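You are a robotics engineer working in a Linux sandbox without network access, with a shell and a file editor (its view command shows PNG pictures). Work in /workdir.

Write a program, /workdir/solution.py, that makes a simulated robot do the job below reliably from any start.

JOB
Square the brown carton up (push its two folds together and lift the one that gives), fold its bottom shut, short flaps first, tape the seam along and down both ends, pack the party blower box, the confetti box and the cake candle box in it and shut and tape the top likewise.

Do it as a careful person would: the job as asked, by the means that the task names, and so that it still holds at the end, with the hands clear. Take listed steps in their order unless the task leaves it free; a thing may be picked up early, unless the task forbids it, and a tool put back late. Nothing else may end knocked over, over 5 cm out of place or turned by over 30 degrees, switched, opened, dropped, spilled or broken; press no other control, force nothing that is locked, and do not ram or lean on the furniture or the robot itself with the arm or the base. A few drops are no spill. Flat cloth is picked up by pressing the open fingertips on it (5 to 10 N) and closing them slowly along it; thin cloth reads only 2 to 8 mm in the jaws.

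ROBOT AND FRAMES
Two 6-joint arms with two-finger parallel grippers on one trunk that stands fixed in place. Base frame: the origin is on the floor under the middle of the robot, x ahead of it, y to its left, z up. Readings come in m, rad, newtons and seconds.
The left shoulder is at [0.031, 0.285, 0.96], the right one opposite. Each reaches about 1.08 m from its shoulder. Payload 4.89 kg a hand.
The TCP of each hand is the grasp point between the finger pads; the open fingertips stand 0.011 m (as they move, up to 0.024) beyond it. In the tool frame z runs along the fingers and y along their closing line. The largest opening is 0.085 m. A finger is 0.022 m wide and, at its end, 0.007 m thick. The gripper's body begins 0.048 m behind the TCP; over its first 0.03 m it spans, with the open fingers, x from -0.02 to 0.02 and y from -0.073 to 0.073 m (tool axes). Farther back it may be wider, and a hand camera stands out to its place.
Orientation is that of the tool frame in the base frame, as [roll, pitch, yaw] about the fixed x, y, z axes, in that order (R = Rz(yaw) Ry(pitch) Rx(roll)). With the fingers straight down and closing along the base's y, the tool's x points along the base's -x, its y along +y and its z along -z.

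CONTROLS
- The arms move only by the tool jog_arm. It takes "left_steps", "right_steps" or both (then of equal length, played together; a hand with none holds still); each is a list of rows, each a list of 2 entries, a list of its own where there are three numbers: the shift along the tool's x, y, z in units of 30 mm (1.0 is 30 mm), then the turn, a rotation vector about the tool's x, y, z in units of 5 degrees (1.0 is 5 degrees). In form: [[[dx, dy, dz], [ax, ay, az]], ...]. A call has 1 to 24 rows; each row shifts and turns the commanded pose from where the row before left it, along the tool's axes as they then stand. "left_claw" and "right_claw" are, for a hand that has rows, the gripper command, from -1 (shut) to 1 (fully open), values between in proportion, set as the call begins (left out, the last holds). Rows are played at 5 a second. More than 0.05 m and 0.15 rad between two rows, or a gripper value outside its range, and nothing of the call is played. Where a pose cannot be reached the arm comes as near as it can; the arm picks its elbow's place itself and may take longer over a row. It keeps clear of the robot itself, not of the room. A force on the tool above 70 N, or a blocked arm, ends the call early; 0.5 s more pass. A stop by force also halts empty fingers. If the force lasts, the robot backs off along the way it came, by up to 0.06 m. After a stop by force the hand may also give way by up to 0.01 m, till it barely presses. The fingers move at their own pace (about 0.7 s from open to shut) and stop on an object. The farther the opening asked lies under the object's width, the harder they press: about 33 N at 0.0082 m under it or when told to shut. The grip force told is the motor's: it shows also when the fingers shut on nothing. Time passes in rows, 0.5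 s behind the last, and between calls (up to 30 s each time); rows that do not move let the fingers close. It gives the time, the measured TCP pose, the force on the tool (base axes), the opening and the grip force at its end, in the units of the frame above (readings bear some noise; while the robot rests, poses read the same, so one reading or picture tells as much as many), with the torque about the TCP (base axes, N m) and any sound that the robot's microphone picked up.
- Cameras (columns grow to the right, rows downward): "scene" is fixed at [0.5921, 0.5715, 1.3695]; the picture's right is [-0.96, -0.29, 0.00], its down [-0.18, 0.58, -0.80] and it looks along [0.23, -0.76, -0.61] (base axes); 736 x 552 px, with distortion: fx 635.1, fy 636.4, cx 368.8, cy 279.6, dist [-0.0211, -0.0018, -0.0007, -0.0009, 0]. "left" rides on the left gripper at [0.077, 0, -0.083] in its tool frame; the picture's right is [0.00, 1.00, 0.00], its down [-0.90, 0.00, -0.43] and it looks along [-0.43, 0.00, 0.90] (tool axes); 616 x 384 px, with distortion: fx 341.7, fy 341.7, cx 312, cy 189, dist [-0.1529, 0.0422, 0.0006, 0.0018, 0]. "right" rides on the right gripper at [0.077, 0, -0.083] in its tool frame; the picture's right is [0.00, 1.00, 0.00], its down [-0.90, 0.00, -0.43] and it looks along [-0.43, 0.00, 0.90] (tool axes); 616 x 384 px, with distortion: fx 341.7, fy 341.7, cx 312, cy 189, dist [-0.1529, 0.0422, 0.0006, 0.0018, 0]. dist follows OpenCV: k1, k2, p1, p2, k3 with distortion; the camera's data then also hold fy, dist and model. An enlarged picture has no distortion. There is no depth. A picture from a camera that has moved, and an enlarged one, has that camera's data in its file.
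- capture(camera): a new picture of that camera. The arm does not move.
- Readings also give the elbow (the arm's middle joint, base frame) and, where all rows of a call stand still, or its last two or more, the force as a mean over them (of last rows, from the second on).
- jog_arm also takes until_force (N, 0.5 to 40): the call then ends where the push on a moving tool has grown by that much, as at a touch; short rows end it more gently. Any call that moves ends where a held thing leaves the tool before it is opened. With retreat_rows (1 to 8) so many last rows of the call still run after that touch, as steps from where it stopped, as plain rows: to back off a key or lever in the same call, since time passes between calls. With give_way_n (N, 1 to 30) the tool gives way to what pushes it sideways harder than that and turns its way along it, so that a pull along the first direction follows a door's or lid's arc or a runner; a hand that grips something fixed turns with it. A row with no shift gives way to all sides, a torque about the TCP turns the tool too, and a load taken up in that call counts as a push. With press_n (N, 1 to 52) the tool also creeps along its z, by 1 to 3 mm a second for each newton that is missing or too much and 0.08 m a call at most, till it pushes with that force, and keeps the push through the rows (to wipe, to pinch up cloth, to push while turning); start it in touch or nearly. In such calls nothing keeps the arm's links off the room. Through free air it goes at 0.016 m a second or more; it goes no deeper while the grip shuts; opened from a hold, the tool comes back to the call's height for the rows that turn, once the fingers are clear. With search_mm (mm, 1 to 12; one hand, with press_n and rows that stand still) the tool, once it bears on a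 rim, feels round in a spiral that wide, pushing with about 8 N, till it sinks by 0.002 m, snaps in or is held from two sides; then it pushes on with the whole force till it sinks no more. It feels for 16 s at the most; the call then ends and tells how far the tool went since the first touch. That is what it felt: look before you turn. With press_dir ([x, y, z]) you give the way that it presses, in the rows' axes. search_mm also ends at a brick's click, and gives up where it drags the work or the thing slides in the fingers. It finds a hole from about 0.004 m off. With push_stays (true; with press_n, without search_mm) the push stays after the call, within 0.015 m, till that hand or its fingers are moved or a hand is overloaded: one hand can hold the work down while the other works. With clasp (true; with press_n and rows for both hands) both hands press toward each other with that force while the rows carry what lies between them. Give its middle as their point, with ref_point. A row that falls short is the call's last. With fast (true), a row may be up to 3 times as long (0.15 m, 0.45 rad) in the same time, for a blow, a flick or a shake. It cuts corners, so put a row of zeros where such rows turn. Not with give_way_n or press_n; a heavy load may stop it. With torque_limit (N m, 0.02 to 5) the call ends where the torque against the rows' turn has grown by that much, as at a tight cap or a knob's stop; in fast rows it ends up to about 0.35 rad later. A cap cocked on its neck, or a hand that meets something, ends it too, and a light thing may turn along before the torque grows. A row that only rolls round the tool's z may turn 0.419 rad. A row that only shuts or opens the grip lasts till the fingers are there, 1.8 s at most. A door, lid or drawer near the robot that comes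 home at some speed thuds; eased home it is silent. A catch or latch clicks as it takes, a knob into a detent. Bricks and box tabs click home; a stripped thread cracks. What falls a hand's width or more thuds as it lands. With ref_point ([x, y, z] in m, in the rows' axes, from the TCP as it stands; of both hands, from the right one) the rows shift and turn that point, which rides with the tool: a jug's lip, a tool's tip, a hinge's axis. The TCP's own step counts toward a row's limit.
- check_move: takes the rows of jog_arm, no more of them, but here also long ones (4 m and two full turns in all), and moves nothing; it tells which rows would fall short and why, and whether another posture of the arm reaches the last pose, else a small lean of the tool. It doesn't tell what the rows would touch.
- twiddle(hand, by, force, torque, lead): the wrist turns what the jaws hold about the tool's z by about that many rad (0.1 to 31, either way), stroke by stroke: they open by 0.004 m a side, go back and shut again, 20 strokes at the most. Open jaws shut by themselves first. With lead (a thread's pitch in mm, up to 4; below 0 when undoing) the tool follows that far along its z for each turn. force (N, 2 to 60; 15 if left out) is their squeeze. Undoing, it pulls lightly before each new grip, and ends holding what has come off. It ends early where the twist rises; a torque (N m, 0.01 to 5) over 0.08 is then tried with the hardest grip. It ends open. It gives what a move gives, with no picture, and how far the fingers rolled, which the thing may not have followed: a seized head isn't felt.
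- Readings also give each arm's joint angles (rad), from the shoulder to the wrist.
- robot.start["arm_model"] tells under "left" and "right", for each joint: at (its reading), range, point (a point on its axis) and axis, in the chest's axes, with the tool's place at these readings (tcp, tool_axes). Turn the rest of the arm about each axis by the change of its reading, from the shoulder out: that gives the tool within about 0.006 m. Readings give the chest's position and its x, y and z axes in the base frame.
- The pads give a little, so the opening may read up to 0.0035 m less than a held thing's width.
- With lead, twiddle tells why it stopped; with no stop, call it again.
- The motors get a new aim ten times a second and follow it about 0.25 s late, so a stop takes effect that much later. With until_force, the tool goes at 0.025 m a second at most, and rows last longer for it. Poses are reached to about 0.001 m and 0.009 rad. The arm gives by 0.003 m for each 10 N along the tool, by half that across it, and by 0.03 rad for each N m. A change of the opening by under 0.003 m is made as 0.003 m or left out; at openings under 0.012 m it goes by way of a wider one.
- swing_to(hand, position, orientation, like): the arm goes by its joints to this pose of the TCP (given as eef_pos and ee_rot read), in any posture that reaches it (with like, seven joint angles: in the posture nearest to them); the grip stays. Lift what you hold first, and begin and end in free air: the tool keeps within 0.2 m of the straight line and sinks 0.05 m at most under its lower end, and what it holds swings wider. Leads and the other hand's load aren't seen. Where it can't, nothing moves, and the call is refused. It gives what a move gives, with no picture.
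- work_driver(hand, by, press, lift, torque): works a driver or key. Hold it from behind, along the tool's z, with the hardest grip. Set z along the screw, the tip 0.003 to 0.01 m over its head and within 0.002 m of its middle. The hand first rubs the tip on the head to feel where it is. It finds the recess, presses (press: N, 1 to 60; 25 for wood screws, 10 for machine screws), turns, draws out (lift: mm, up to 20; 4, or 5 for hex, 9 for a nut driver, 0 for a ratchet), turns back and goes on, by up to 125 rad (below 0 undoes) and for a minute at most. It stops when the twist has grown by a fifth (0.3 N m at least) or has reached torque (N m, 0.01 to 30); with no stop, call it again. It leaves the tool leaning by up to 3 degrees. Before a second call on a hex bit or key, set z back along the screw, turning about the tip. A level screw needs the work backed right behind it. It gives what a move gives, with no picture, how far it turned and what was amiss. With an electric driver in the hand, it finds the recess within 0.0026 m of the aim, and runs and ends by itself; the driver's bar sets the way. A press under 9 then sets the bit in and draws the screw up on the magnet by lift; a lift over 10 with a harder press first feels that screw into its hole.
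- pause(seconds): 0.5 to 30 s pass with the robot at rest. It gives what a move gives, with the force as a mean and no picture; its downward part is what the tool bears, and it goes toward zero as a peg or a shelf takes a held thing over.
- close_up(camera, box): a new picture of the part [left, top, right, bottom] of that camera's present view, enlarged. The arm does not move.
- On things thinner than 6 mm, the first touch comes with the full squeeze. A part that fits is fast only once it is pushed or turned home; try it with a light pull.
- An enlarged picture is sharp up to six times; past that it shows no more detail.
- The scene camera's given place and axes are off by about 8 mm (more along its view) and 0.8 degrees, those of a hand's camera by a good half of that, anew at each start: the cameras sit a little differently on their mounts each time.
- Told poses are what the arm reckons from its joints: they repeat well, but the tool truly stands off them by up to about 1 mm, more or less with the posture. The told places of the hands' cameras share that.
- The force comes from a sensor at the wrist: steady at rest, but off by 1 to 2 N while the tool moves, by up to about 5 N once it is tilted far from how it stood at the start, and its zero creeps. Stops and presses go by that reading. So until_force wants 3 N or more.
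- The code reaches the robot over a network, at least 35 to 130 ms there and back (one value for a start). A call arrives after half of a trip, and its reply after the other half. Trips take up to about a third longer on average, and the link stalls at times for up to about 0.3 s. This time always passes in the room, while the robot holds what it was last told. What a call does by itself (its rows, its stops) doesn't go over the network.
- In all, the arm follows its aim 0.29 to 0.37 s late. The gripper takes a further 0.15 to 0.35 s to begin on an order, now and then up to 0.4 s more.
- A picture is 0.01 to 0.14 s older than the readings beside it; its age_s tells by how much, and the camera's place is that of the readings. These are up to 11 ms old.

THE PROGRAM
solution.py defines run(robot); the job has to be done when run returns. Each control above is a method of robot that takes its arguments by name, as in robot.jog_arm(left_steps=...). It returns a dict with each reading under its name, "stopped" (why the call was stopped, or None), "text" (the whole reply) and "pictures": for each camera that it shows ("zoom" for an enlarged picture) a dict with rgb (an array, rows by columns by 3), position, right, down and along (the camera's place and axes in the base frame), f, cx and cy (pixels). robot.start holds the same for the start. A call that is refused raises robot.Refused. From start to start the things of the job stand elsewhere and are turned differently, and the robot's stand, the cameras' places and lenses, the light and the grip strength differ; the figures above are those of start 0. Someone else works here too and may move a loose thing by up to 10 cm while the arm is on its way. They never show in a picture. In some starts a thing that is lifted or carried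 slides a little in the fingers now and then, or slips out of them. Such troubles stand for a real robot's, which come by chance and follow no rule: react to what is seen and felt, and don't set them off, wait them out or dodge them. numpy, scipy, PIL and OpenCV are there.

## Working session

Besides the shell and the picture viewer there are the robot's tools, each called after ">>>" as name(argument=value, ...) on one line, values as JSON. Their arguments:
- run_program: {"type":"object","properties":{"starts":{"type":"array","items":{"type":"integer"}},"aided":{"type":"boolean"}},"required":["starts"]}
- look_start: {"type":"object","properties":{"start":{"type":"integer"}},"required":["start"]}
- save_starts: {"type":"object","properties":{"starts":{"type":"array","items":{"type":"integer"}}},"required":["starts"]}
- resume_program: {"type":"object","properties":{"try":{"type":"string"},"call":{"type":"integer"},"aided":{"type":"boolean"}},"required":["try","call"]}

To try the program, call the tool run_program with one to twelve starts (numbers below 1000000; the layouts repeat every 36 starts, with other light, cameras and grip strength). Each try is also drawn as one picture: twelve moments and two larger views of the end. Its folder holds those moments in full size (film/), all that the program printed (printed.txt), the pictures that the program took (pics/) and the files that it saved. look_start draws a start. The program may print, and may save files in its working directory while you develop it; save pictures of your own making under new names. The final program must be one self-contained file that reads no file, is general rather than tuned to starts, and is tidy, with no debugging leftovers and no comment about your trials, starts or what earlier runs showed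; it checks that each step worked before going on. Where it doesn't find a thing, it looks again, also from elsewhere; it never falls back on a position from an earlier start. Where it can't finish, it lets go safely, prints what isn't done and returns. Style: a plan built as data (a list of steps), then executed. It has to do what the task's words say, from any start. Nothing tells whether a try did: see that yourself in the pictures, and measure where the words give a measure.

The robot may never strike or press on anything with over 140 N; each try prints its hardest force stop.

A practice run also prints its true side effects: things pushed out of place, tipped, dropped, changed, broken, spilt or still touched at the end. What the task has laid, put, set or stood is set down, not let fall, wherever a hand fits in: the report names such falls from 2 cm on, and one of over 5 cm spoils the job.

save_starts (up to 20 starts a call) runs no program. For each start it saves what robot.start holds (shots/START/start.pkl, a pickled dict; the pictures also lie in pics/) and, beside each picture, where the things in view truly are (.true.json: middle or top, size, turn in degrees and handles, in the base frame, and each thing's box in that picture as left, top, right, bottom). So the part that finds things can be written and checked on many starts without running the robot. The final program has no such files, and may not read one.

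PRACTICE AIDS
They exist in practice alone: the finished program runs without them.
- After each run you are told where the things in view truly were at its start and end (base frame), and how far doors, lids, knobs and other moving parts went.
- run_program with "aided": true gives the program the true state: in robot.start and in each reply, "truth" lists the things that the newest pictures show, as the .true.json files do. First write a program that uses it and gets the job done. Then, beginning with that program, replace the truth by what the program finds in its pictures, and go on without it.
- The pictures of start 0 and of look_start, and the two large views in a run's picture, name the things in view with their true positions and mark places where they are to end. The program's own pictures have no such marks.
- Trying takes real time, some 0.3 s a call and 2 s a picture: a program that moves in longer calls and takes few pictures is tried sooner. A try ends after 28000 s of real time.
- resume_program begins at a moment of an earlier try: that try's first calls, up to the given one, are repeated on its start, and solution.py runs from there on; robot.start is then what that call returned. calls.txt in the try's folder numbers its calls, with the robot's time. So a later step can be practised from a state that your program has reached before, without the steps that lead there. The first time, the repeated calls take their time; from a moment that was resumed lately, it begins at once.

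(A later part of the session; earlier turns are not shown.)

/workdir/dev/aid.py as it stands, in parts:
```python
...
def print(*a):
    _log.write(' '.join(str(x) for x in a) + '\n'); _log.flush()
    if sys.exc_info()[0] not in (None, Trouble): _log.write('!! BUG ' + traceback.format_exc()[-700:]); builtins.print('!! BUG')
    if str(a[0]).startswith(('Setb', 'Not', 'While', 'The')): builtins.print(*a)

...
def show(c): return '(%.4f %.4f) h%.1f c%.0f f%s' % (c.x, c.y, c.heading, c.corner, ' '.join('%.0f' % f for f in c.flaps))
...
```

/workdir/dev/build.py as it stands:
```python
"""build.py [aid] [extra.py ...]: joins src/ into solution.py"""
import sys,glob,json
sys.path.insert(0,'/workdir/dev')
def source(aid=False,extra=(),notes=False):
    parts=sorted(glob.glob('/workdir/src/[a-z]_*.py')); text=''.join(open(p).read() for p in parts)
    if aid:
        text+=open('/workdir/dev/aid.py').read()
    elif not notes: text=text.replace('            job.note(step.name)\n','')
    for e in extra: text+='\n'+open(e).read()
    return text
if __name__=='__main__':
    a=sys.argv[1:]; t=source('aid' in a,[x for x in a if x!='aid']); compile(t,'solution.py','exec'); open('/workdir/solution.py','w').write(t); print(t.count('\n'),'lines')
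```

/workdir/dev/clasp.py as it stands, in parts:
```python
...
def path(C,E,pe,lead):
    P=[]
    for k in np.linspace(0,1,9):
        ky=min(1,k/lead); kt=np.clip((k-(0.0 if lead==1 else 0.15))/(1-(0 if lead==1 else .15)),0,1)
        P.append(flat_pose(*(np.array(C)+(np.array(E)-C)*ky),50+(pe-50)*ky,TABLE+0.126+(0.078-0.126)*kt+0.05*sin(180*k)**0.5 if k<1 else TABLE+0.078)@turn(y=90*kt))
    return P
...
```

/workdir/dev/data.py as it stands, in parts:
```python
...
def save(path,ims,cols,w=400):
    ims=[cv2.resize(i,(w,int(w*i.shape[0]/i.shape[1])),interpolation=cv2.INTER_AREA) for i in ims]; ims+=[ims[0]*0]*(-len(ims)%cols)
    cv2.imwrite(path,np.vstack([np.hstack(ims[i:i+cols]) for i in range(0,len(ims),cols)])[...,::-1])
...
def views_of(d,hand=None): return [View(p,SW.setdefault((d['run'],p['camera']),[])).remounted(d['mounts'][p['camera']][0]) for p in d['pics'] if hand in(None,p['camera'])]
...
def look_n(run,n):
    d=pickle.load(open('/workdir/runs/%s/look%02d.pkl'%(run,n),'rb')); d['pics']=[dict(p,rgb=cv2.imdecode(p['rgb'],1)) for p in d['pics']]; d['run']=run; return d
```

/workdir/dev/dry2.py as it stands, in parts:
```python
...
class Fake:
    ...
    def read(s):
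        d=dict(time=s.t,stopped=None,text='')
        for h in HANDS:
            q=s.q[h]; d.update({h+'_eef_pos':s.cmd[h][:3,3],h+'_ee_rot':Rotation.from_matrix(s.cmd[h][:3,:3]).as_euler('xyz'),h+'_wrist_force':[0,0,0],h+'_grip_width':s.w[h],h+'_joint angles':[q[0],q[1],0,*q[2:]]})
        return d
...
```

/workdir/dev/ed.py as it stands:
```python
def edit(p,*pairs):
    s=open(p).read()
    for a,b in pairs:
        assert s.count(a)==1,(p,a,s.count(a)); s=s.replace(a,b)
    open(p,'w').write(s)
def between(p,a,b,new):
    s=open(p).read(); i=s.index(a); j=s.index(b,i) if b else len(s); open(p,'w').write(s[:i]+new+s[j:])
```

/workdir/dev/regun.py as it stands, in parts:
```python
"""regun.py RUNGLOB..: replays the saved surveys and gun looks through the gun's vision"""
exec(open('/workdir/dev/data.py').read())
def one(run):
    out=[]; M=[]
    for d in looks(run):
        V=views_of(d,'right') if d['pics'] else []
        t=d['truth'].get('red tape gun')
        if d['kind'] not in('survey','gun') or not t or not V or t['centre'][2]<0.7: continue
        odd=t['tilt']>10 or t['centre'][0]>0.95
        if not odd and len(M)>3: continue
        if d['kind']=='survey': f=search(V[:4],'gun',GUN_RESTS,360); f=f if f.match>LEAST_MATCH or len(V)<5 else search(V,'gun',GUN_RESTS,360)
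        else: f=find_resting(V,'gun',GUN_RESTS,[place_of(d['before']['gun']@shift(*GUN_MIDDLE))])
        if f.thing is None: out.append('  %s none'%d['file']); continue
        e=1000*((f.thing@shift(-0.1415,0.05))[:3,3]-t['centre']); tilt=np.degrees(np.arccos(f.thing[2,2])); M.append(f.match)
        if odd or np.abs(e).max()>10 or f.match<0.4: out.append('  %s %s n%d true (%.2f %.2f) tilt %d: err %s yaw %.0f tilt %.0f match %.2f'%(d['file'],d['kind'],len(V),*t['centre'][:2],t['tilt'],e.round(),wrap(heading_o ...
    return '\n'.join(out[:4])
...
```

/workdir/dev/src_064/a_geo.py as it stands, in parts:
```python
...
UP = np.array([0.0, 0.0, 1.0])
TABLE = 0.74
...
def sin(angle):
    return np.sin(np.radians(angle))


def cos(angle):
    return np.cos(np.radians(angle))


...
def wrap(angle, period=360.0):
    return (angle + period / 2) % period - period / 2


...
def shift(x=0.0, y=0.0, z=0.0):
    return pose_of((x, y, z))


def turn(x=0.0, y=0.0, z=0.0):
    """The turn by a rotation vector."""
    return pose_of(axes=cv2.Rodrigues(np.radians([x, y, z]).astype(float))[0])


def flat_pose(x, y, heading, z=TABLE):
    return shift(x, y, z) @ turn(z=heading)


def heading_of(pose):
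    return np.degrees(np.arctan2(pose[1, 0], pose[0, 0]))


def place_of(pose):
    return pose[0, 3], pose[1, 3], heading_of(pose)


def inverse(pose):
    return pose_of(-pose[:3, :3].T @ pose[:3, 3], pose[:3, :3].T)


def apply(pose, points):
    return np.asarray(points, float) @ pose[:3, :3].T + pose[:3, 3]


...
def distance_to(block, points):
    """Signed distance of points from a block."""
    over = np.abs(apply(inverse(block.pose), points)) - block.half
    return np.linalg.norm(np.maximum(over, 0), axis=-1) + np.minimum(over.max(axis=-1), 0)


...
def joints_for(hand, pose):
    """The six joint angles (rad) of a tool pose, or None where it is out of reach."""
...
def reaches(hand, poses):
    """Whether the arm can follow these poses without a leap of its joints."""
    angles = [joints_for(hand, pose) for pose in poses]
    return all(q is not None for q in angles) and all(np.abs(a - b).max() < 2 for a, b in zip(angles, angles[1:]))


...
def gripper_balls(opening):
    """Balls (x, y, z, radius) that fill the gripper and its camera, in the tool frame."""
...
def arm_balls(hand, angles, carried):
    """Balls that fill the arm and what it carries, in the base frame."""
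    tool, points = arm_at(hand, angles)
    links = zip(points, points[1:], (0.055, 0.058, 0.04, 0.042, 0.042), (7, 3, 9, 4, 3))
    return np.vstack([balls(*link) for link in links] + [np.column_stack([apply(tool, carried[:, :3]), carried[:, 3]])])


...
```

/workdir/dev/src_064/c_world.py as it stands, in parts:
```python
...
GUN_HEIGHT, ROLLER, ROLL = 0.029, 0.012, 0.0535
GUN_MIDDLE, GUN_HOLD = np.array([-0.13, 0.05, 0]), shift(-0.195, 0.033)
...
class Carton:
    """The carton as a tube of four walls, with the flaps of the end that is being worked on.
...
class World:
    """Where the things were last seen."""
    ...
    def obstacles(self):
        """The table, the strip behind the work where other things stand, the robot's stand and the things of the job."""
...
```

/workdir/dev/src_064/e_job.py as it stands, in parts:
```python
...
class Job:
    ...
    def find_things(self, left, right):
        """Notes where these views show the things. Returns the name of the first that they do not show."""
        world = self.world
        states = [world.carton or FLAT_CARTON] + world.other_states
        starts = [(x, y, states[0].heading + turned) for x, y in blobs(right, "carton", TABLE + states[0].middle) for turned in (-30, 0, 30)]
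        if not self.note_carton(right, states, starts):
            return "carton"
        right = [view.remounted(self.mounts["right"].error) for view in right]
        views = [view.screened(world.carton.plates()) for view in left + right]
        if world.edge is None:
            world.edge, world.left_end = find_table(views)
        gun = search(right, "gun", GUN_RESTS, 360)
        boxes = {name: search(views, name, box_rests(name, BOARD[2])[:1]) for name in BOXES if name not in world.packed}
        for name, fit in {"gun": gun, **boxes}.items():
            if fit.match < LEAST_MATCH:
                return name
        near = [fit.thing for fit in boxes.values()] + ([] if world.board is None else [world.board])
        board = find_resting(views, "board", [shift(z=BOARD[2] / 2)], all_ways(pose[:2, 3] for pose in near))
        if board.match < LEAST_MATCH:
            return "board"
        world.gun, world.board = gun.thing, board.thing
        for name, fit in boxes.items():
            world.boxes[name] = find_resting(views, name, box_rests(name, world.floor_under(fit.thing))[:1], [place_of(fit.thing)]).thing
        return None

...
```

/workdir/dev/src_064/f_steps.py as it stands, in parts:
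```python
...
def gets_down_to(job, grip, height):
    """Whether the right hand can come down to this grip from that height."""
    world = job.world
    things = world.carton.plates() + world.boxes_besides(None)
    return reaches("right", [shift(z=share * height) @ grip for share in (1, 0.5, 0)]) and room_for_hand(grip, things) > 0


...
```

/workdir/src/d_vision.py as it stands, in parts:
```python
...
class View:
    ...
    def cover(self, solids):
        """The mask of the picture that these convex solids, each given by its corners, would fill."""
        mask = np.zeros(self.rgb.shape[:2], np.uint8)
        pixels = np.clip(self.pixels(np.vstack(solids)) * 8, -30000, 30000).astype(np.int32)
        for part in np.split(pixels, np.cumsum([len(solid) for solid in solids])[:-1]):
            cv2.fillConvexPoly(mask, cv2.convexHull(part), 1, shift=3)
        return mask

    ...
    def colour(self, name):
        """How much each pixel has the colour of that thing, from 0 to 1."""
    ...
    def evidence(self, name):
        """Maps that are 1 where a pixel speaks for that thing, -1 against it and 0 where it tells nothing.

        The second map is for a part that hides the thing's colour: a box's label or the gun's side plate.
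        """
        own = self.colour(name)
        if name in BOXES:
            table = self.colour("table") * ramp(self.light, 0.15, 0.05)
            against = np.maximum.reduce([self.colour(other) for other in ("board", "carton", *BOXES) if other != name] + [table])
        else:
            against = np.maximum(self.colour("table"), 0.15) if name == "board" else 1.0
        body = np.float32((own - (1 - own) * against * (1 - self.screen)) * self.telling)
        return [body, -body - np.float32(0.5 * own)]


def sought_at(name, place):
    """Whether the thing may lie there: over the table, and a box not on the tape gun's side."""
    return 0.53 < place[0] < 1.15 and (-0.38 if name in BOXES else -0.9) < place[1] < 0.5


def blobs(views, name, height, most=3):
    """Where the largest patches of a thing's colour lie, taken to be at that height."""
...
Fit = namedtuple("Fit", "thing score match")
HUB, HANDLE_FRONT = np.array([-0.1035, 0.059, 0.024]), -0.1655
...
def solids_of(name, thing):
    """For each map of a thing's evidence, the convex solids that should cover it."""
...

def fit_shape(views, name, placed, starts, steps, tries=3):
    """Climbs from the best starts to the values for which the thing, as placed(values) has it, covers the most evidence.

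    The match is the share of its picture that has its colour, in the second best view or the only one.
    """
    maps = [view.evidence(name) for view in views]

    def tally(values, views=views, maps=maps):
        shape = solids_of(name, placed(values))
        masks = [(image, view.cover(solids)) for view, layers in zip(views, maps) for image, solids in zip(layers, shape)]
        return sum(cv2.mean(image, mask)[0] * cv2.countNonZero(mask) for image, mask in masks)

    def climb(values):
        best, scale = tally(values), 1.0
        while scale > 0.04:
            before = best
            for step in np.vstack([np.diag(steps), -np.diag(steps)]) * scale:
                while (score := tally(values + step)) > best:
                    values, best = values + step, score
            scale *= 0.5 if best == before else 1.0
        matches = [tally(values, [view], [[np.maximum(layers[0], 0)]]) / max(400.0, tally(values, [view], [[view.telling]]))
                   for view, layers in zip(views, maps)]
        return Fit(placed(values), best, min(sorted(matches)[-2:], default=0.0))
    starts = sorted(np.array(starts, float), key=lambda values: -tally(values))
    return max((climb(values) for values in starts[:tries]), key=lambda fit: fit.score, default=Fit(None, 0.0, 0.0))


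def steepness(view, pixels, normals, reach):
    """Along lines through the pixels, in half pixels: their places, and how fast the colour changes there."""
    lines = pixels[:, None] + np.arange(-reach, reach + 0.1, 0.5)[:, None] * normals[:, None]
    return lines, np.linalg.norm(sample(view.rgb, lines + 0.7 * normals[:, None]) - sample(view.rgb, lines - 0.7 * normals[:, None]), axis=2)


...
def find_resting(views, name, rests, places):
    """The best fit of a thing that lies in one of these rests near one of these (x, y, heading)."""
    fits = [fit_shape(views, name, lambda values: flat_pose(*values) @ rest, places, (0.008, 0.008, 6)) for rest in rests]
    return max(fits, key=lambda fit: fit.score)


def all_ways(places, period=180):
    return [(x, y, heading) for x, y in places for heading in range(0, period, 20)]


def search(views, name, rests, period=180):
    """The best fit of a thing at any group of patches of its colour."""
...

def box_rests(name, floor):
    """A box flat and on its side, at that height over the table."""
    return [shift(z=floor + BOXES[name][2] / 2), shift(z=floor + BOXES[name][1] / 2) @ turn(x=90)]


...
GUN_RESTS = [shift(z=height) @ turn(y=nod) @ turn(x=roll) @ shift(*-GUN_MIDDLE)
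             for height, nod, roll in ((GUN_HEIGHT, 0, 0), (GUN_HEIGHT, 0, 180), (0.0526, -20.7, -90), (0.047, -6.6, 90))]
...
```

```bash
cd /workdir; export OMP_NUM_THREADS=1 OPENBLAS_NUM_THREADS=1; python3 - <<'E'
import sys; sys.path.insert(0,'dev')
from ed import *
edit('src/d_vision.py',
('''        matches = [tally(values, [view], [[np.maximum(layers[0], 0)]]) / max(400.0, tally(values, [view], [[view.telling]]))
                   for view, layers in zip(views, maps)]
''','''        matches = [shown(values, view, np.maximum(layers[0], 0)) / max(400.0, shown(values, view, view.telling)) for view, layers in zip(views, maps)]
'''),
('''    def climb(values):
        best, scale''','''    def shown(values, view, image):
        return tally(values, [view], [[image, -image]])

    def climb(values):
        best, scale'''))
from data import *
for run,n in (('064_start1059',42),('060_start1043',37),('064_start1056',40)):
    d=look_n(run,n); V=views_of(d,'right'); t=d['truth']['red tape gun']
    print(run,len(V),t['centre'],[b.round(2) for b in blobs(V,'gun',TABLE+0.03)])
    f=search(V,'gun',GUN_RESTS,360); print(f.thing is not None and np.round(place_of(f.thing@shift(-0.1415,0.05)),3),f.score,f.match)
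    if n<43: 
        globals().setdefault('ims',[]); ims+=[np.uint8(np.clip(v.rgb,0,255)) for v in V][:6]
save('v/a.png',ims[:12],4,400)
E
```

```text
064_start1059 7 [1.012, -0.55, 0.769] [array([ 1.03, -0.55]), array([ 1.11, -0.32]), array([ 1.14, -0.23]), array([ 1.11, -0.34]), array([ 0.91, -0.28]), array([ 1.03, -0.53]), array([ 1.11, -0.32]), array([ 0.9 , -0.19]), array([ 1.02, -0.55]), array([ 0.91, -0.28]), array([ 0.95, -0.54]), array([ 1.1 , -0.34]), array([ 0.89, -0.27]), array([ 1.01, -0.54]), array([ 0.92, -0.17]), array([ 1.1 , -0.34]), array([ 1.02, -0.55]), array([ 1.11, -0.32])]
False 0.0 0.0
060_start1043 7 [0.763, -0.592, 0.767] [array([ 0.68, -0.63]), array([ 0.82, -0.62]), array([ 0.99, -0.45]), array([ 0.77, -0.53]), array([ 0.84, -0.47]), array([ 0.67, -0.23]), array([ 0.76, -0.55]), array([ 0.84, -0.61]), array([ 1.  , -0.45]), array([ 0.72, -0.59]), array([ 0.82, -0.63]), array([ 1.01, -0.27]), array([ 0.68, -0.62]), array([ 0.82, -0.62]), array([ 0.77, -0.54]), array([ 0.67, -0.63]), array([ 0.83, -0.6 ]), array([ 1.  , -0.44]), array([ 0.68, -0.63]), array([ 0.82, -0.62]), array([ 0.98, -0.46])]
False 0.0 0.0
064_start1056 7 [0.721, -0.578, 0.767] [array([ 0.63, -0.62]), array([ 0.78, -0.59]), array([ 1.04, -0.33]), array([ 1.04, -0.34]), array([ 0.8 , -0.44]), array([ 1.04, -0.31]), array([ 1.05, -0.21]), array([ 0.64, -0.61]), array([ 0.73, -0.52]), array([ 0.79, -0.61]), array([ 1.03, -0.33]), array([ 0.74, -0.51]), array([ 0.8 , -0.57]), array([ 0.63, -0.62]), array([ 0.77, -0.59]), array([ 1.04, -0.3 ]), array([ 0.63, -0.62]), array([ 0.78, -0.6 ]), array([ 1.04, -0.32])]
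[ 0.721 -0.574 39.5  ] 6286.278650969267 0.6699656570040259
```

View /workdir/v/a.png

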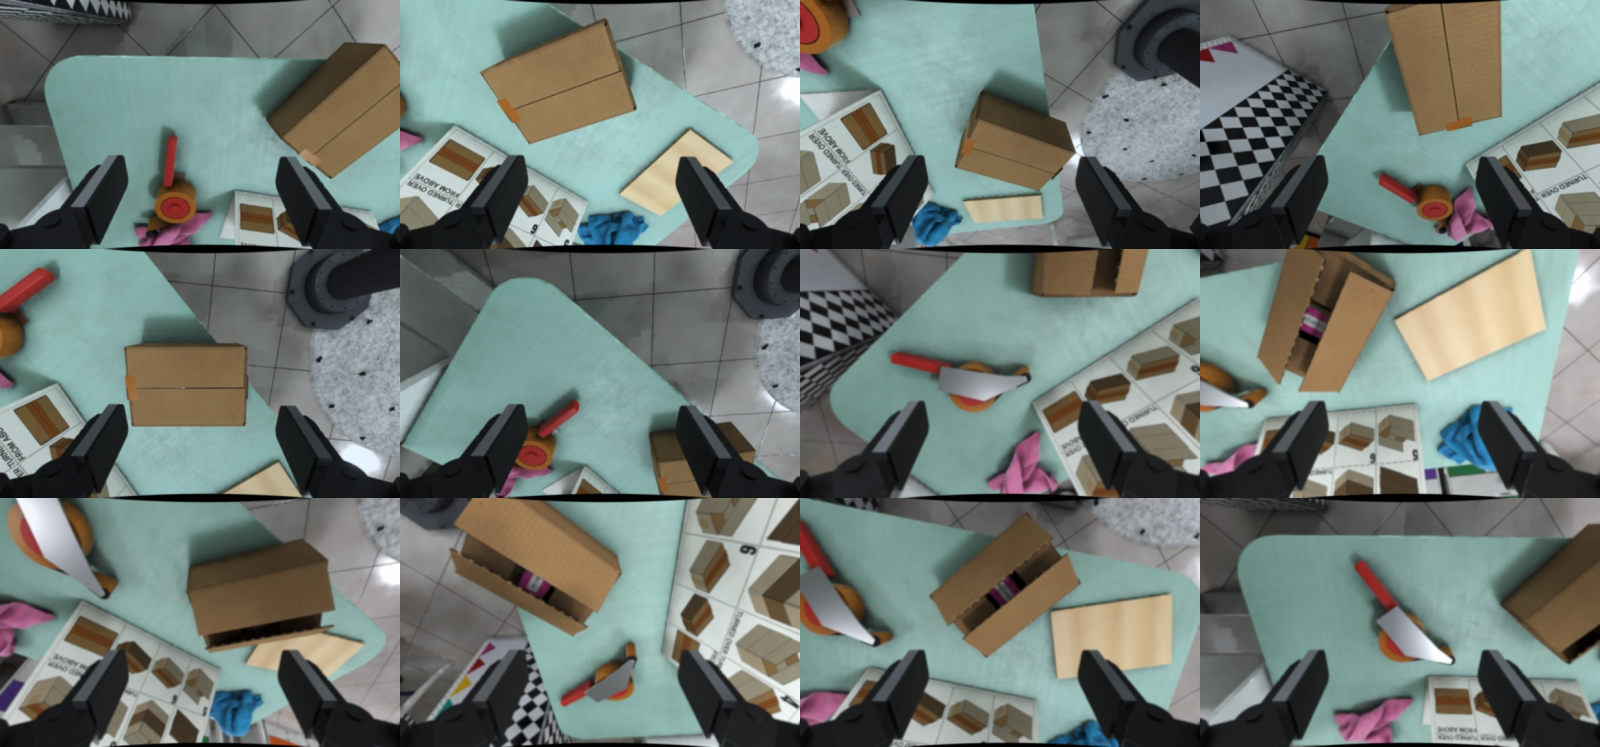

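```bash
cd /workdir; export OMP_NUM_THREADS=1 OPENBLAS_NUM_THREADS=1; python3 - <<'E'
import sys; sys.path.insert(0,'dev')
from ed import *
between('src/d_vision.py','def all_ways(','def box_rests','''def all_ways(places, period=180, aheads=(0.0,)):
    """Starts for a fit at all headings, with the thing's middle so far ahead of one of the places."""
    return [(x + ahead * cos(heading), y + ahead * sin(heading), heading) for (x, y), heading, ahead in product(places, range(0, period, 20), aheads)]


def search(views, name, rests, **ways):
    """The best fit of a thing at any group of patches of its colour."""
    places, fits = blobs(views, name, TABLE + 0.03), [Fit(None, 0.0, 0.0)]
    while places:
        near = [np.linalg.norm(place - places[0]) < 0.12 for place in places]
        fit = find_resting(views, name, rests, all_ways(compress(places, near), **ways))
        if sought_at(name, np.vstack(solids_of(name, fit.thing)[0]).mean(axis=0)):
            fits.append(fit)
        places = list(compress(places, np.logical_not(near)))
    return max(fits, key=lambda fit: fit.score * min(fit.match, 0.3))


''')
edit('src/e_job.py',('search(right, "gun", GUN_RESTS, 360)','search(right, "gun", GUN_RESTS, period=360, aheads=(-0.02, 0.1))'))
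E
sed -i 's/GUN_RESTS,360)/GUN_RESTS,period=360,aheads=(-0.02,0.1))/g' dev/regun.py; sed -i 's/out\[:4\]/out[:6]/' dev/regun.py; time python3 dev/regun.py '060_start1043' '060_start1063' '064_start105[69]'
```

```text
  060_start1043/look35.pkl survey n7 true (0.76 -0.59) tilt 176: err [3. 5. 2.] yaw 0 tilt 180 match 0.54
  060_start1043/look36.pkl survey n7 true (0.76 -0.59) tilt 176: err [-2.  2.  2.] yaw -1 tilt 180 match 0.65
  060_start1043/look37.pkl survey n7 true (0.76 -0.59) tilt 176: err [4. 5. 2.] yaw -0 tilt 180 match 0.65
  060_start1043/look38.pkl survey n7 true (0.76 -0.59) tilt 176: err [-1.  1.  2.] yaw -2 tilt 180 match 0.67
  060_start1043/look39.pkl survey n7 true (0.76 -0.59) tilt 176: err [-36. -52.   2.] yaw 171 tilt 180 match 0.37
  060_start1043/look40.pkl survey n7 true (0.76 -0.59) tilt 176: err [-2.  2.  2.] yaw -0 tilt 180 match 0.65
  060_start1063/look42.pkl none
  064_start1056/look40.pkl survey n7 true (0.72 -0.58) tilt 176: err [-2.  4.  2.] yaw -1 tilt 180 match 0.67
  064_start1056/look41.pkl survey n7 true (0.72 -0.58) tilt 176: err [-1.  4.  2.] yaw -0 tilt 180 match 0.67
  064_start1056/look42.pkl none
  064_start1056/look43.pkl none
  064_start1056/look44.pkl survey n7 true (0.72 -0.58) tilt 176: err [-1.  3.  2.] yaw -1 tilt 180 match 0.68
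  064_start1056/look45.pkl survey n7 true (0.72 -0.58) tilt 176: err [-2.  2.  2.] yaw -0 tilt 180 match 0.68
  064_start1059/look01.pkl survey n4 true (1.01 -0.55) tilt 0: err [ 2. -5.  0.] yaw -0 tilt 0 match 0.87
  064_start1059/look14.pkl gun n1 true (1.01 -0.55) tilt 0: err [ 4. -2.  0.] yaw 1 tilt 0 match 0.89
  064_start1059/look23.pkl survey n4 true (1.01 -0.55) tilt 0: err [ 5. -1.  0.] yaw 2 tilt 0 match 0.89
  064_start1059/look40.pkl gun n1 true (1.01 -0.55) tilt 0: err [5. 0. 0.] yaw 1 tilt 0 match 0.90
  064_start1059/look42.pkl survey n7 true (1.01 -0.55) tilt 0: err [6. 0. 0.] yaw 0 tilt 0 match 0.89
  064_start1059/look43.pkl survey n4 true (1.01 -0.55) tilt 0: err [6. 2. 0.] yaw 2 tilt 0 match 0.84
real	1m29.613s
user	2m33.136s
sys	0m0.439s
```

```bash
cd /workdir; export OMP_NUM_THREADS=1 OPENBLAS_NUM_THREADS=1; python3 - <<'E'
import sys; sys.path.insert(0,'dev')
from ed import *
edit('src/d_vision.py',('''np.maximum(self.colour("table"), 0.15) if name == "board" else 1.0''','''np.maximum(self.colour("table"), 0.15) if name == "board" else 0.35 if name == "gun" else 1.0'''))
E
sed -i 's/out\[:6\]/out[:9]/' dev/regun.py; time python3 dev/regun.py '060_*' '064_*' | cut -c1-120
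```

```text
  060_start1043/look35.pkl survey n7 true (0.76 -0.59) tilt 176: err [1. 3. 2.] yaw -0 tilt 180 match 0.54
  060_start1043/look36.pkl survey n7 true (0.76 -0.59) tilt 176: err [-2.  2.  2.] yaw -1 tilt 180 match 0.66
  060_start1043/look37.pkl survey n7 true (0.76 -0.59) tilt 176: err [1. 2. 2.] yaw -1 tilt 180 match 0.66
  060_start1043/look38.pkl survey n7 true (0.76 -0.59) tilt 176: err [-1.  1.  2.] yaw -1 tilt 180 match 0.69
  060_start1043/look39.pkl survey n7 true (0.76 -0.59) tilt 176: err [-0.  2.  2.] yaw -1 tilt 180 match 0.63
  060_start1043/look40.pkl survey n7 true (0.76 -0.59) tilt 176: err [-2.  2.  2.] yaw -0 tilt 180 match 0.66
  060_start1043/look41.pkl survey n7 true (0.76 -0.59) tilt 176: err [-0.  1.  2.] yaw -1 tilt 180 match 0.67
  060_start1043/look42.pkl survey n7 true (0.76 -0.59) tilt 176: err [1. 1. 2.] yaw -0 tilt 180 match 0.56
  060_start1049/look11.pkl survey n4 true (0.94 -0.56) tilt 90: err [ 0.  5. -0.] yaw -3 tilt 90 match 0.88
  060_start1049/look12.pkl gun n1 true (0.94 -0.56) tilt 90: err [ 4.  2. -0.] yaw -2 tilt 90 match 0.87
  060_start1058/look01.pkl survey n4 true (0.87 -0.61) tilt 0: err [-10.   2.   0.] yaw -1 tilt 0 match 0.78
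  060_start1063/look42.pkl survey n7 true (0.43 -0.52) tilt 44: err [ 680.  322. -310.] yaw -120 tilt 180 match 0.35
  064_start1050/look01.pkl survey n4 true (0.90 -0.55) tilt 0: err [-19.   8.  20.] yaw 15 tilt 90 match 0.87
  064_start1054/look12.pkl survey n4 true (0.96 -0.46) tilt 90: err [ 3.  1. -4.] yaw 2 tilt 90 match 0.82
  064_start1054/look13.pkl gun n1 true (0.96 -0.46) tilt 90: err [ 2.  4. -4.] yaw 0 tilt 90 match 0.80
  064_start1054/look14.pkl survey n4 true (0.96 -0.46) tilt 90: err [ 3.  1. -4.] yaw 2 tilt 90 match 0.82
  064_start1054/look15.pkl gun n1 true (0.96 -0.46) tilt 90: err [ 2.  3. -4.] yaw -0 tilt 90 match 0.79
  064_start1054/look16.pkl survey n4 true (0.96 -0.46) tilt 90: err [ 3.  2. -4.] yaw 2 tilt 90 match 0.82
  064_start1054/look17.pkl gun n1 true (0.96 -0.46) tilt 90: err [ 2.  4. -4.] yaw -0 tilt 90 match 0.80
  064_start1054/look18.pkl survey n4 true (0.96 -0.46) tilt 90: err [ 3.  2. -4.] yaw 2 tilt 90 match 0.82
  064_start1054/look19.pkl gun n1 true (0.96 -0.46) tilt 90: err [ 2.  3. -4.] yaw 0 tilt 90 match 0.79
  064_start1054/look20.pkl survey n4 true (0.96 -0.46) tilt 90: err [ 3.  2. -4.] yaw 2 tilt 90 match 0.81
  064_start1056/look40.pkl survey n7 true (0.72 -0.58) tilt 176: err [-37. -53.   2.] yaw 172 tilt 180 match 0.42
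  064_start1056/look41.pkl survey n7 true (0.72 -0.58) tilt 176: err [1. 5. 2.] yaw -0 tilt 180 match 0.69
  064_start1056/look42.pkl survey n7 true (0.72 -0.58) tilt 176: err [-0.  3.  2.] yaw -2 tilt 180 match 0.75
  064_start1056/look43.pkl survey n7 true (0.72 -0.58) tilt 176: err [-36. -55.   2.] yaw 173 tilt 180 match 0.56
  064_start1056/look44.pkl survey n7 true (0.72 -0.58) tilt 176: err [-1.  3.  2.] yaw -1 tilt 180 match 0.70
  064_start1056/look45.pkl survey n7 true (0.72 -0.58) tilt 176: err [-1.  2.  2.] yaw -1 tilt 180 match 0.70
  064_start1056/look46.pkl survey n7 true (0.72 -0.58) tilt 176: err [-37. -53.   2.] yaw 170 tilt 180 match 0.55
  064_start1056/look47.pkl survey n7 true (0.72 -0.58) tilt 176: err [-35. -52.   2.] yaw 170 tilt 180 match 0.37
  064_start1059/look01.pkl survey n4 true (1.01 -0.55) tilt 0: err [ 2. -3.  0.] yaw 0 tilt 0 match 0.85
  064_start1059/look14.pkl gun n1 true (1.01 -0.55) tilt 0: err [ 3. -1.  0.] yaw 1 tilt 0 match 0.90
  064_start1059/look23.pkl survey n4 true (1.01 -0.55) tilt 0: err [ 3. -1.  0.] yaw 1 tilt 0 match 0.90
  064_start1059/look40.pkl gun n1 true (1.01 -0.55) tilt 0: err [5. 1. 0.] yaw 2 tilt 0 match 0.91
  064_start1059/look42.pkl survey n7 true (1.01 -0.55) tilt 0: err [4. 0. 0.] yaw 1 tilt 0 match 0.90
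  064_start1059/look43.pkl survey n4 true (1.01 -0.55) tilt 0: err [ 5. -0.  0.] yaw 1 tilt 0 match 0.84
  064_start1059/look50.pkl gun n1 true (1.01 -0.55) tilt 0: err [6. 0. 0.] yaw 1 tilt 0 match 0.91
  064_start1062/look01.pkl survey n4 true (0.87 -0.52) tilt 0: err [ 79. -12.   0.] yaw 137 tilt 0 match 0.74
real	2m29.519s
user	4m54.036s
sys	0m1.158s
```

```bash
cd /workdir; export OMP_NUM_THREADS=1 OPENBLAS_NUM_THREADS=1; python3 - <<'E'
import sys; sys.path.insert(0,'dev')
from ed import *
edit('src/d_vision.py',(''' else 0.35 if name == "gun" else 1.0''',''' else 1.0'''))
E
cat > /tmp/gv.py <<'E'
exec(open('/workdir/dev/data.py').read())
import inspect
S=source()
fs=S[S.index('def fit_shape'):S.index('def steepness')]
VAR={
 'base':fs,
 'tries6':fs.replace('tries=3','tries=6'),
 'pos':fs.replace('key=lambda values: -tally(values))','key=lambda values: -sum(shown(values, v, np.maximum(l[0],0)) for v,l in zip(views,maps)))'),
 'sect':fs.replace('starts[:tries]','[s for k,s in enumerate(starts) if all(abs(wrap(s[2]-p[2]))>30 for p in starts[:k])][:tries]'),
}
VAR['possect']=VAR['pos'].replace('starts[:tries]','[s for k,s in enumerate(starts) if all(abs(wrap(s[2]-p[2]))>30 for p in starts[:k])][:tries]')
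CASES=[('060_start1043',n) for n in range(35,43)]+[('064_start1056',n) for n in range(40,48)]+[(r.split('/')[-1],1) for r in sorted(glob.glob('/workdir/runs/064_*'))]+[('064_start1054',12),('060_start1049',11)]
def one(c):
    d=look_n(*c); V=views_of(d,'right')[:4]; t=d['truth']['red tape gun']; out={}
    for k,code in VAR.items():
        exec(code,globals()); t0=time.time(); f=search(V,'gun',GUN_RESTS,period=360,aheads=(-0.02,0.1))
        e=999 if f.thing is None else np.linalg.norm(1000*((f.thing@shift(-0.1415,0.05))[:3,3]-t['centre'])); out[k]=(e,f.match,time.time()-t0)
    return out
from multiprocessing import Pool
with Pool(2) as P: R=P.map(one,CASES)
for k in VAR: print(k,'bad',[(c[0][-4:],c[1],int(r[k][0]),round(r[k][1],2)) for c,r in zip(CASES,R) if r[k][0]>15 or r[k][1]<0.3],'t %.1f'%np.mean([r[k][2] for r in R]))
E
time python3 /tmp/gv.py
```

```text
base bad [('1043', 39, 63, 0.37), ('1056', 42, 999, 0.0), ('1056', 43, 999, 0.0), ('1056', 46, 67, 0.54)] t 4.4
tries6 bad [('1056', 42, 999, 0.0), ('1056', 43, 999, 0.0), ('1056', 46, 67, 0.54)] t 7.5
pos bad [] t 5.3
sect bad [('1056', 42, 999, 0.0)] t 4.1
possect bad [] t 5.1
real	6m47.936s
user	13m9.142s
sys	0m0.393s
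```

```bash
cd /workdir; export OMP_NUM_THREADS=1 OPENBLAS_NUM_THREADS=1; python3 - <<'E'
import sys; sys.path.insert(0,'dev')
from ed import *
between('src/d_vision.py','    maps = [view.evidence(name) for view in views]\n','def steepness','''    maps = [view.evidence(name) for view in views]
    colours = [np.maximum(layers[0], 0) for layers in maps]

    def tally(values, views=views, maps=maps):
        shape = solids_of(name, placed(values))
        masks = [(image, view.cover(solids)) for view, layers in zip(views, maps) for image, solids in zip(layers, shape)]
        return sum(cv2.mean(image, mask)[0] * cv2.countNonZero(mask) for image, mask in masks)

    def climb(values):
        best, scale = tally(values), 1.0
        while scale > 0.04:
            before = best
            for step in np.vstack([np.diag(steps), -np.diag(steps)]) * scale:
                while (score := tally(values + step)) > best:
                    values, best = values + step, score
            scale *= 0.5 if best == before else 1.0
        matches = [tally(values, [view], [[colour, -colour]]) / max(400.0, tally(values, [view], [[view.telling, -view.telling]]))
                   for view, colour in zip(views, colours)]
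        return Fit(placed(values), best, min(sorted(matches)[-2:], default=0.0))
    starts = sorted(np.array(starts, float), key=partial(tally, maps=[[-colour, colour] for colour in colours]))
    return max((climb(values) for values in starts[:tries]), key=lambda fit: fit.score, default=Fit(None, 0.0, 0.0))


''')
E
time python3 dev/revis.py '064_*' | cut -c1-200
```

```text
064_start1045 share min 0.66 med 0.82 wrong max 0.80 maxerr [ 2.  0.  1. 22.  6. 28.  3.] match min 0.00
   look07 fold the bottom's long share 0.71 err [ 2.  0.  0. 22.  4.  0.  3.]
   look32 pack the cake candle b share 0.70 err [ 2.  0.  0.  1.  1. 25.  2.]
   look33 fold the top's short f share 0.68 err [ 0.  0.  1.  1.  6. 28.  2.]
064_start1047 share min 0.68 med 0.82 wrong max 0.69 maxerr [2. 1. 1. 5. 5. 5. 5.] match min 0.00
064_start1048 share min 0.64 med 0.82 wrong max 0.79 maxerr [ 3.  1.  1. 31.  5.  6.  6.] match min 0.00
   look07 fold the bottom's long share 0.68 err [ 1.  0.  0. 31.  3.  1.  6.]
   look26 pack the confetti box share 0.64 err [2. 0. 1. 0. 1. 5. 2.]
064_start1050 share min 0.69 med 0.76 wrong max 0.70 maxerr [ 3.  1.  1. 25.  7.  7.  6.] match min 0.00
   look07 fold the bottom's long share 0.69 err [ 1.  0.  0. 25.  3.  1.  6.]
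064_start1051 share min 0.74 med 0.81 wrong max 0.73 maxerr [3. 1. 1. 7. 7. 6. 5.] match min 0.00
064_start1053 share min 0.60 med 0.83 wrong max 0.79 maxerr [ 3.  0.  1. 12.  5.  5.  6.] match min 0.00
   look29 fold the top's long fl share 0.60 err [ 2.  0.  0. 12.  1.  1.  4.]
064_start1054 share min 0.70 med 0.84 wrong max 0.00 maxerr [ 3.  0.  1. 31.  3.  3.  3.] match min 0.00
   look07 fold the bottom's long share 0.75 err [ 1.  0.  0. 31.  3.  0.  3.]
064_start1056 share min 0.59 med 0.82 wrong max 0.80 maxerr [ 4.  0.  1. 31.  5.  9.  4.] match min 0.00
   look07 fold the bottom's long share 0.59 err [ 1.  0.  0. 31.  2.  1.  0.]
   look35 fold the top's short f share 0.73 err [4. 0. 1. 3. 5. 9. 4.]
064_start1057 share min 0.74 med 0.84 wrong max 0.78 maxerr [4. 0. 1. 4. 5. 8. 4.] match min 0.00
064_start1059 share min 0.67 med 0.84 wrong max 0.85 maxerr [ 2.  0.  1. 31.  7.  7.  3.] match min 0.00
   look07 fold the bottom's long share 0.67 err [ 1.  0.  0. 31.  2.  0.  3.]
064_start1060 share min 0.68 med 0.83 wrong max 0.69 maxerr [3. 0. 1. 3. 5. 9. 4.] match min 0.00
   look18 spread the long flaps share 0.71 err [3. 0. 1. 2. 1. 9. 2.]
064_start1062 share min 0.64 med 0.81 wrong max 0.63 maxerr [3. 0. 1. 4. 5. 8. 4.] match min 0.00
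   look29 fold the top's long fl share 0.64 err [3. 0. 0. 2. 3. 1. 4.]
real	3m6.454s
user	5m56.274s
sys	0m0.930s
```

```bash
cd /workdir; for s in 1048 1054 1045; do grep -A14 "^# fold the bottom's long" runs/064_start$s/log.txt | grep ' carton' | head -1 | cut -c1-170; done;  grep -A60 "^# pack the cake" runs/064_start1045/log.txt | grep '  carton' | head -2 | cut -c1-170
```

```text
  carton (0.6902 -0.1950) h48.0 c89 f77 90 44 99  shares 0.68 moved [-2. -0.] err [-1. -0. -0. -0. 31.  3.  1.  6.]
  carton (0.6866 -0.2035) h48.7 c89 f77 90 41 96  shares 0.75 moved [-10.  -1.] err [-1.  1.  0. -0. 31.  3.  0.  3.]
  carton (0.7043 -0.2022) h51.5 c88 f68 92 44 96  shares 0.71 moved [ 6. -0.] err [-2.  0.  0. -0. 22.  4.  0.  3.]
  carton (0.7003 -0.2032) h49.6 c92 f-28 -2 -33 3  shares 0.73 moved [-2. -0.] err [-2. -1. -0.  1.  4. -1. -1.  2.]
  carton (0.7006 -0.2033) h50.0 c92 f-31 -2 -57 3  shares 0.71 moved [ 0. -0.] err [ -2.  -1.   0.   0.   1.  -1. -25.   2.]
```

```bash
cd /workdir; export OMP_NUM_THREADS=1 OPENBLAS_NUM_THREADS=1; cat > /tmp/f1.py <<'E'
exec(open('/workdir/dev/data.py').read())
from types import SimpleNamespace
def world_at(s):
    w=World(); vars(w).update({k:copy(v) for k,v in s.items()}); w.carton=w.carton and Carton(**w.carton); w.other_states=[Carton(**c) for c in w.other_states]; return w
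d=look_n('064_start1054',13); w=world_at(d['after']); job=SimpleNamespace(world=w)
gun=w.gun; print('gun',np.round(place_of(gun),3),gun[2],'home',np.round(place_of(w.gun_home@shift(*GUN_MIDDLE)),3),'edge',w.edge,show(w.carton))
point=apply(gun,(-0.112,HUB[1],0))+0.036*UP; print(point)
edge, lean = (-ROLLER, 40) if gun[2, 1] > 0 else (HUB[1] + ROLL, -40)
place = w.gun_home @ shift(0, edge, -GUN_HEIGHT) @ turn(x=lean) @ shift(0, -edge, GUN_HEIGHT)
level = flat_pose(*point[:2], heading_of(gun), point[2])
for sway,spin in product((0,12,-12),(0,180)):
    print(sway,spin,[(t,int(gets_down_to(job,level@turn(x=sway)@h,0.08)),int(gets_down_to(job,place@inverse(gun)@level@h,0.08))) for t in (-45,-30,-15,0,15,30,45) for h in [turn(y=-t)@turn(x=180)@turn(z=spin)]])
# upside-down: set-down on the roll
d=look_n('064_start1056',40); w=world_at(d['before']); print('home',np.round(place_of(w.gun_home@shift(*GUN_MIDDLE)),3),'edge',w.edge,show(w.carton))
O=w.obstacles()
for short in (10,20):
  for x in (0.1,0.15,0.2,0.25):
    out=[]
    for h,t,spin in product(range(0,360,20),(0,15,30,45),(0,180)):
        in_gun=shift(-0.22,0.033)@turn(x=180)@turn(y=-t)@turn(x=180)@turn(z=spin)
        pl=flat_pose(w.edge+x,-0.54,h,TABLE)@turn(x=-90-short)@shift(0.13,-HUB[1]-ROLL,-0.024)
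        g=pl@in_gun; q=joints_for('right',g)
        if q is None or not reaches('right',[shift(z=0.08)@g,g]): continue
        B=arm_balls('right',q,gripper_balls(0.055)); gap=min((distance_to(b,B[:,:3])-B[:,3]).min() for b in (O[0],O[2],w.carton.block))
        if gap>0.015: out.append((h,t,spin,int(1000*gap)))
    print(short,x,len(out),[o for o in out if o[1] in(0,30)])
E
python3 /tmp/f1.py
```

```text
gun [  0.893  -0.365 129.   ] [ 0.353 -0.935  0.     0.885] home [ 0.872 -0.546 -4.875] edge 0.5775000000000001 (0.6757 -0.1934) h49.0 c88 f53 87 54 92
[ 0.946 -0.43   0.827]
0 0 [(-45, 1, 0), (-30, 1, 0), (-15, 1, 0), (0, 1, 0), (15, 0, 0), (30, 0, 1), (45, 0, 1)]
0 180 [(-45, 1, 0), (-30, 1, 0), (-15, 1, 0), (0, 1, 0), (15, 0, 0), (30, 0, 1), (45, 0, 1)]
12 0 [(-45, 1, 0), (-30, 1, 0), (-15, 1, 0), (0, 0, 0), (15, 0, 0), (30, 0, 1), (45, 0, 1)]
12 180 [(-45, 1, 0), (-30, 1, 0), (-15, 1, 0), (0, 0, 0), (15, 0, 0), (30, 0, 1), (45, 0, 1)]
-12 0 [(-45, 1, 0), (-30, 1, 0), (-15, 1, 0), (0, 1, 0), (15, 1, 0), (30, 0, 1), (45, 0, 1)]
-12 180 [(-45, 1, 0), (-30, 1, 0), (-15, 1, 0), (0, 1, 0), (15, 1, 0), (30, 0, 1), (45, 0, 1)]
home [  0.843  -0.574 -29.75 ] edge 0.5775000000000001 (0.6982 -0.2027) h50.5 c92 f92 90 90 90
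10 0.1 61 [(0, 0, 0, 20), (0, 0, 180, 20), (0, 30, 0, 24), (0, 30, 180, 24), (20, 0, 0, 20), (20, 0, 180, 20), (20, 30, 0, 18), (20, 30, 180, 18), (40, 0, 0, 20), (40, 0, 180, 20), (40, 30, 0, 18), (40, 30, 180, 18), (60, 30, 0, 18), (60, 30, 180, 18), (140, 0, 0, 20), (140, 0, 180, 20), (160, 0, 0, 20), (160, 0, 180, 20), (180, 30, 0, 18), (180, 30, 180, 18), (240, 0, 0, 20), (240, 0, 180, 20), (260, 0, 0, 20), (260, 0, 180, 20), (260, 30, 0, 18), (260, 30, 180, 15), (280, 0, 0, 20), (280, 0, 180, 20), (280, 30, 0, 18), (280, 30, 180, 18), (300, 0, 0, 22), (300, 0, 180, 22), (320, 30, 0, 35), (320, 30, 180, 35), (340, 0, 0, 21), (340, 0, 180, 21)]
10 0.15 53 [(0, 0, 0, 20), (0, 0, 180, 20), (0, 30, 0, 18), (0, 30, 180, 18), (20, 0, 0, 20), (20, 0, 180, 20), (20, 30, 0, 18), (20, 30, 180, 18), (40, 30, 0, 18), (40, 30, 180, 18), (160, 0, 0, 20), (160, 0, 180, 20), (260, 0, 0, 20), (260, 0, 180, 20), (280, 0, 0, 20), (280, 0, 180, 20), (280, 30, 0, 18), (280, 30, 180, 18), (300, 0, 0, 20), (300, 0, 180, 20), (300, 30, 0, 18), (300, 30, 180, 18), (320, 30, 0, 18), (320, 30, 180, 18), (340, 0, 0, 20), (340, 0, 180, 20)]
10 0.2 43 [(0, 0, 0, 20), (0, 0, 180, 20), (0, 30, 0, 18), (0, 30, 180, 18), (20, 0, 0, 20), (20, 0, 180, 20), (20, 30, 0, 18), (20, 30, 180, 18), (40, 30, 0, 18), (40, 30, 180, 18), (200, 30, 0, 18), (200, 30, 180, 18), (280, 0, 0, 20), (280, 0, 180, 20), (280, 30, 0, 18), (300, 0, 0, 20), (300, 0, 180, 20), (300, 30, 0, 18), (300, 30, 180, 18), (320, 30, 0, 18), (320, 30, 180, 18), (340, 0, 0, 20), (340, 0, 180, 20)]
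10 0.25 28 [(0, 0, 0, 20), (0, 0, 180, 20), (0, 30, 0, 18), (0, 30, 180, 18), (20, 30, 0, 18), (20, 30, 180, 18), (300, 30, 0, 18), (300, 30, 180, 18), (320, 30, 0, 18), (320, 30, 180, 18), (340, 0, 0, 20), (340, 0, 180, 20)]
20 0.1 89 [(0, 0, 0, 33), (0, 0, 180, 33), (0, 30, 0, 34), (0, 30, 180, 34), (20, 0, 0, 33), (20, 0, 180, 33), (20, 30, 0, 30), (20, 30, 180, 30), (40, 0, 0, 33), (40, 0, 180, 33), (40, 30, 0, 30), (40, 30, 180, 30), (60, 0, 0, 33), (60, 0, 180, 33), (60, 30, 0, 30), (60, 30, 180, 30), (120, 0, 0, 33), (120, 0, 180, 33), (140, 0, 0, 33), (140, 0, 180, 33), (160, 0, 0, 33), (160, 0, 180, 33), (180, 30, 0, 30), (180, 30, 180, 30), (220, 0, 0, 33), (240, 0, 0, 33), (240, 0, 180, 19), (260, 0, 0, 33), (260, 0, 180, 33), (260, 30, 0, 30), (280, 0, 0, 33), (280, 0, 180, 33), (280, 30, 0, 30), (280, 30, 180, 30), (300, 0, 0, 34), (300, 0, 180, 34), (300, 30, 0, 33), (300, 30, 180, 33), (320, 0, 0, 35), (320, 0, 180, 35), (320, 30, 0, 28), (320, 30, 180, 28), (340, 0, 0, 34), (340, 0, 180, 34), (340, 30, 0, 41), (340, 30, 180, 41)]
20 0.15 70 [(0, 0, 0, 33), (0, 0, 180, 33), (0, 30, 0, 30), (0, 30, 180, 30), (20, 0, 0, 33), (20, 0, 180, 33), (20, 30, 0, 30), (20, 30, 180, 30), (40, 0, 0, 33), (40, 0, 180, 33), (40, 30, 0, 30), (40, 30, 180, 30), (60, 30, 0, 30), (60, 30, 180, 30), (160, 0, 0, 33), (160, 0, 180, 33), (200, 30, 0, 30), (200, 30, 180, 30), (240, 0, 0, 33), (260, 0, 0, 33), (260, 0, 180, 33), (260, 30, 0, 20), (280, 0, 0, 33), (280, 0, 180, 33), (280, 30, 0, 30), (280, 30, 180, 30), (300, 0, 0, 33), (300, 0, 180, 33), (300, 30, 0, 30), (300, 30, 180, 30), (320, 0, 180, 33), (320, 30, 0, 30), (320, 30, 180, 30), (340, 0, 0, 33), (340, 0, 180, 33), (340, 30, 180, 30)]
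20 0.2 62 [(0, 0, 0, 33), (0, 0, 180, 33), (0, 30, 0, 30), (0, 30, 180, 30), (20, 0, 0, 33), (20, 0, 180, 33), (20, 30, 0, 30), (20, 30, 180, 30), (40, 30, 0, 30), (40, 30, 180, 30), (160, 0, 0, 33), (160, 0, 180, 33), (200, 30, 0, 30), (200, 30, 180, 30), (240, 0, 0, 30), (240, 0, 180, 29), (260, 0, 0, 33), (280, 0, 0, 33), (280, 0, 180, 33), (280, 30, 0, 30), (300, 0, 0, 33), (300, 0, 180, 33), (300, 30, 0, 30), (300, 30, 180, 30), (320, 0, 180, 33), (320, 30, 0, 30), (320, 30, 180, 30), (340, 0, 0, 33), (340, 0, 180, 33), (340, 30, 0, 30), (340, 30, 180, 30)]
20 0.25 55 [(0, 0, 0, 33), (0, 0, 180, 33), (0, 30, 0, 30), (0, 30, 180, 30), (20, 0, 0, 33), (20, 0, 180, 33), (20, 30, 0, 30), (20, 30, 180, 30), (40, 30, 0, 30), (40, 30, 180, 30), (180, 0, 0, 28), (240, 0, 0, 16), (240, 0, 180, 16), (260, 0, 0, 29), (260, 0, 180, 21), (280, 0, 0, 33), (280, 0, 180, 33), (280, 30, 0, 17), (300, 0, 0, 33), (300, 0, 180, 33), (300, 30, 0, 30), (300, 30, 180, 30), (320, 0, 0, 33), (320, 0, 180, 33), (320, 30, 0, 30), (320, 30, 180, 30), (340, 0, 0, 33), (340, 0, 180, 33), (340, 30, 0, 30), (340, 30, 180, 30)]
```

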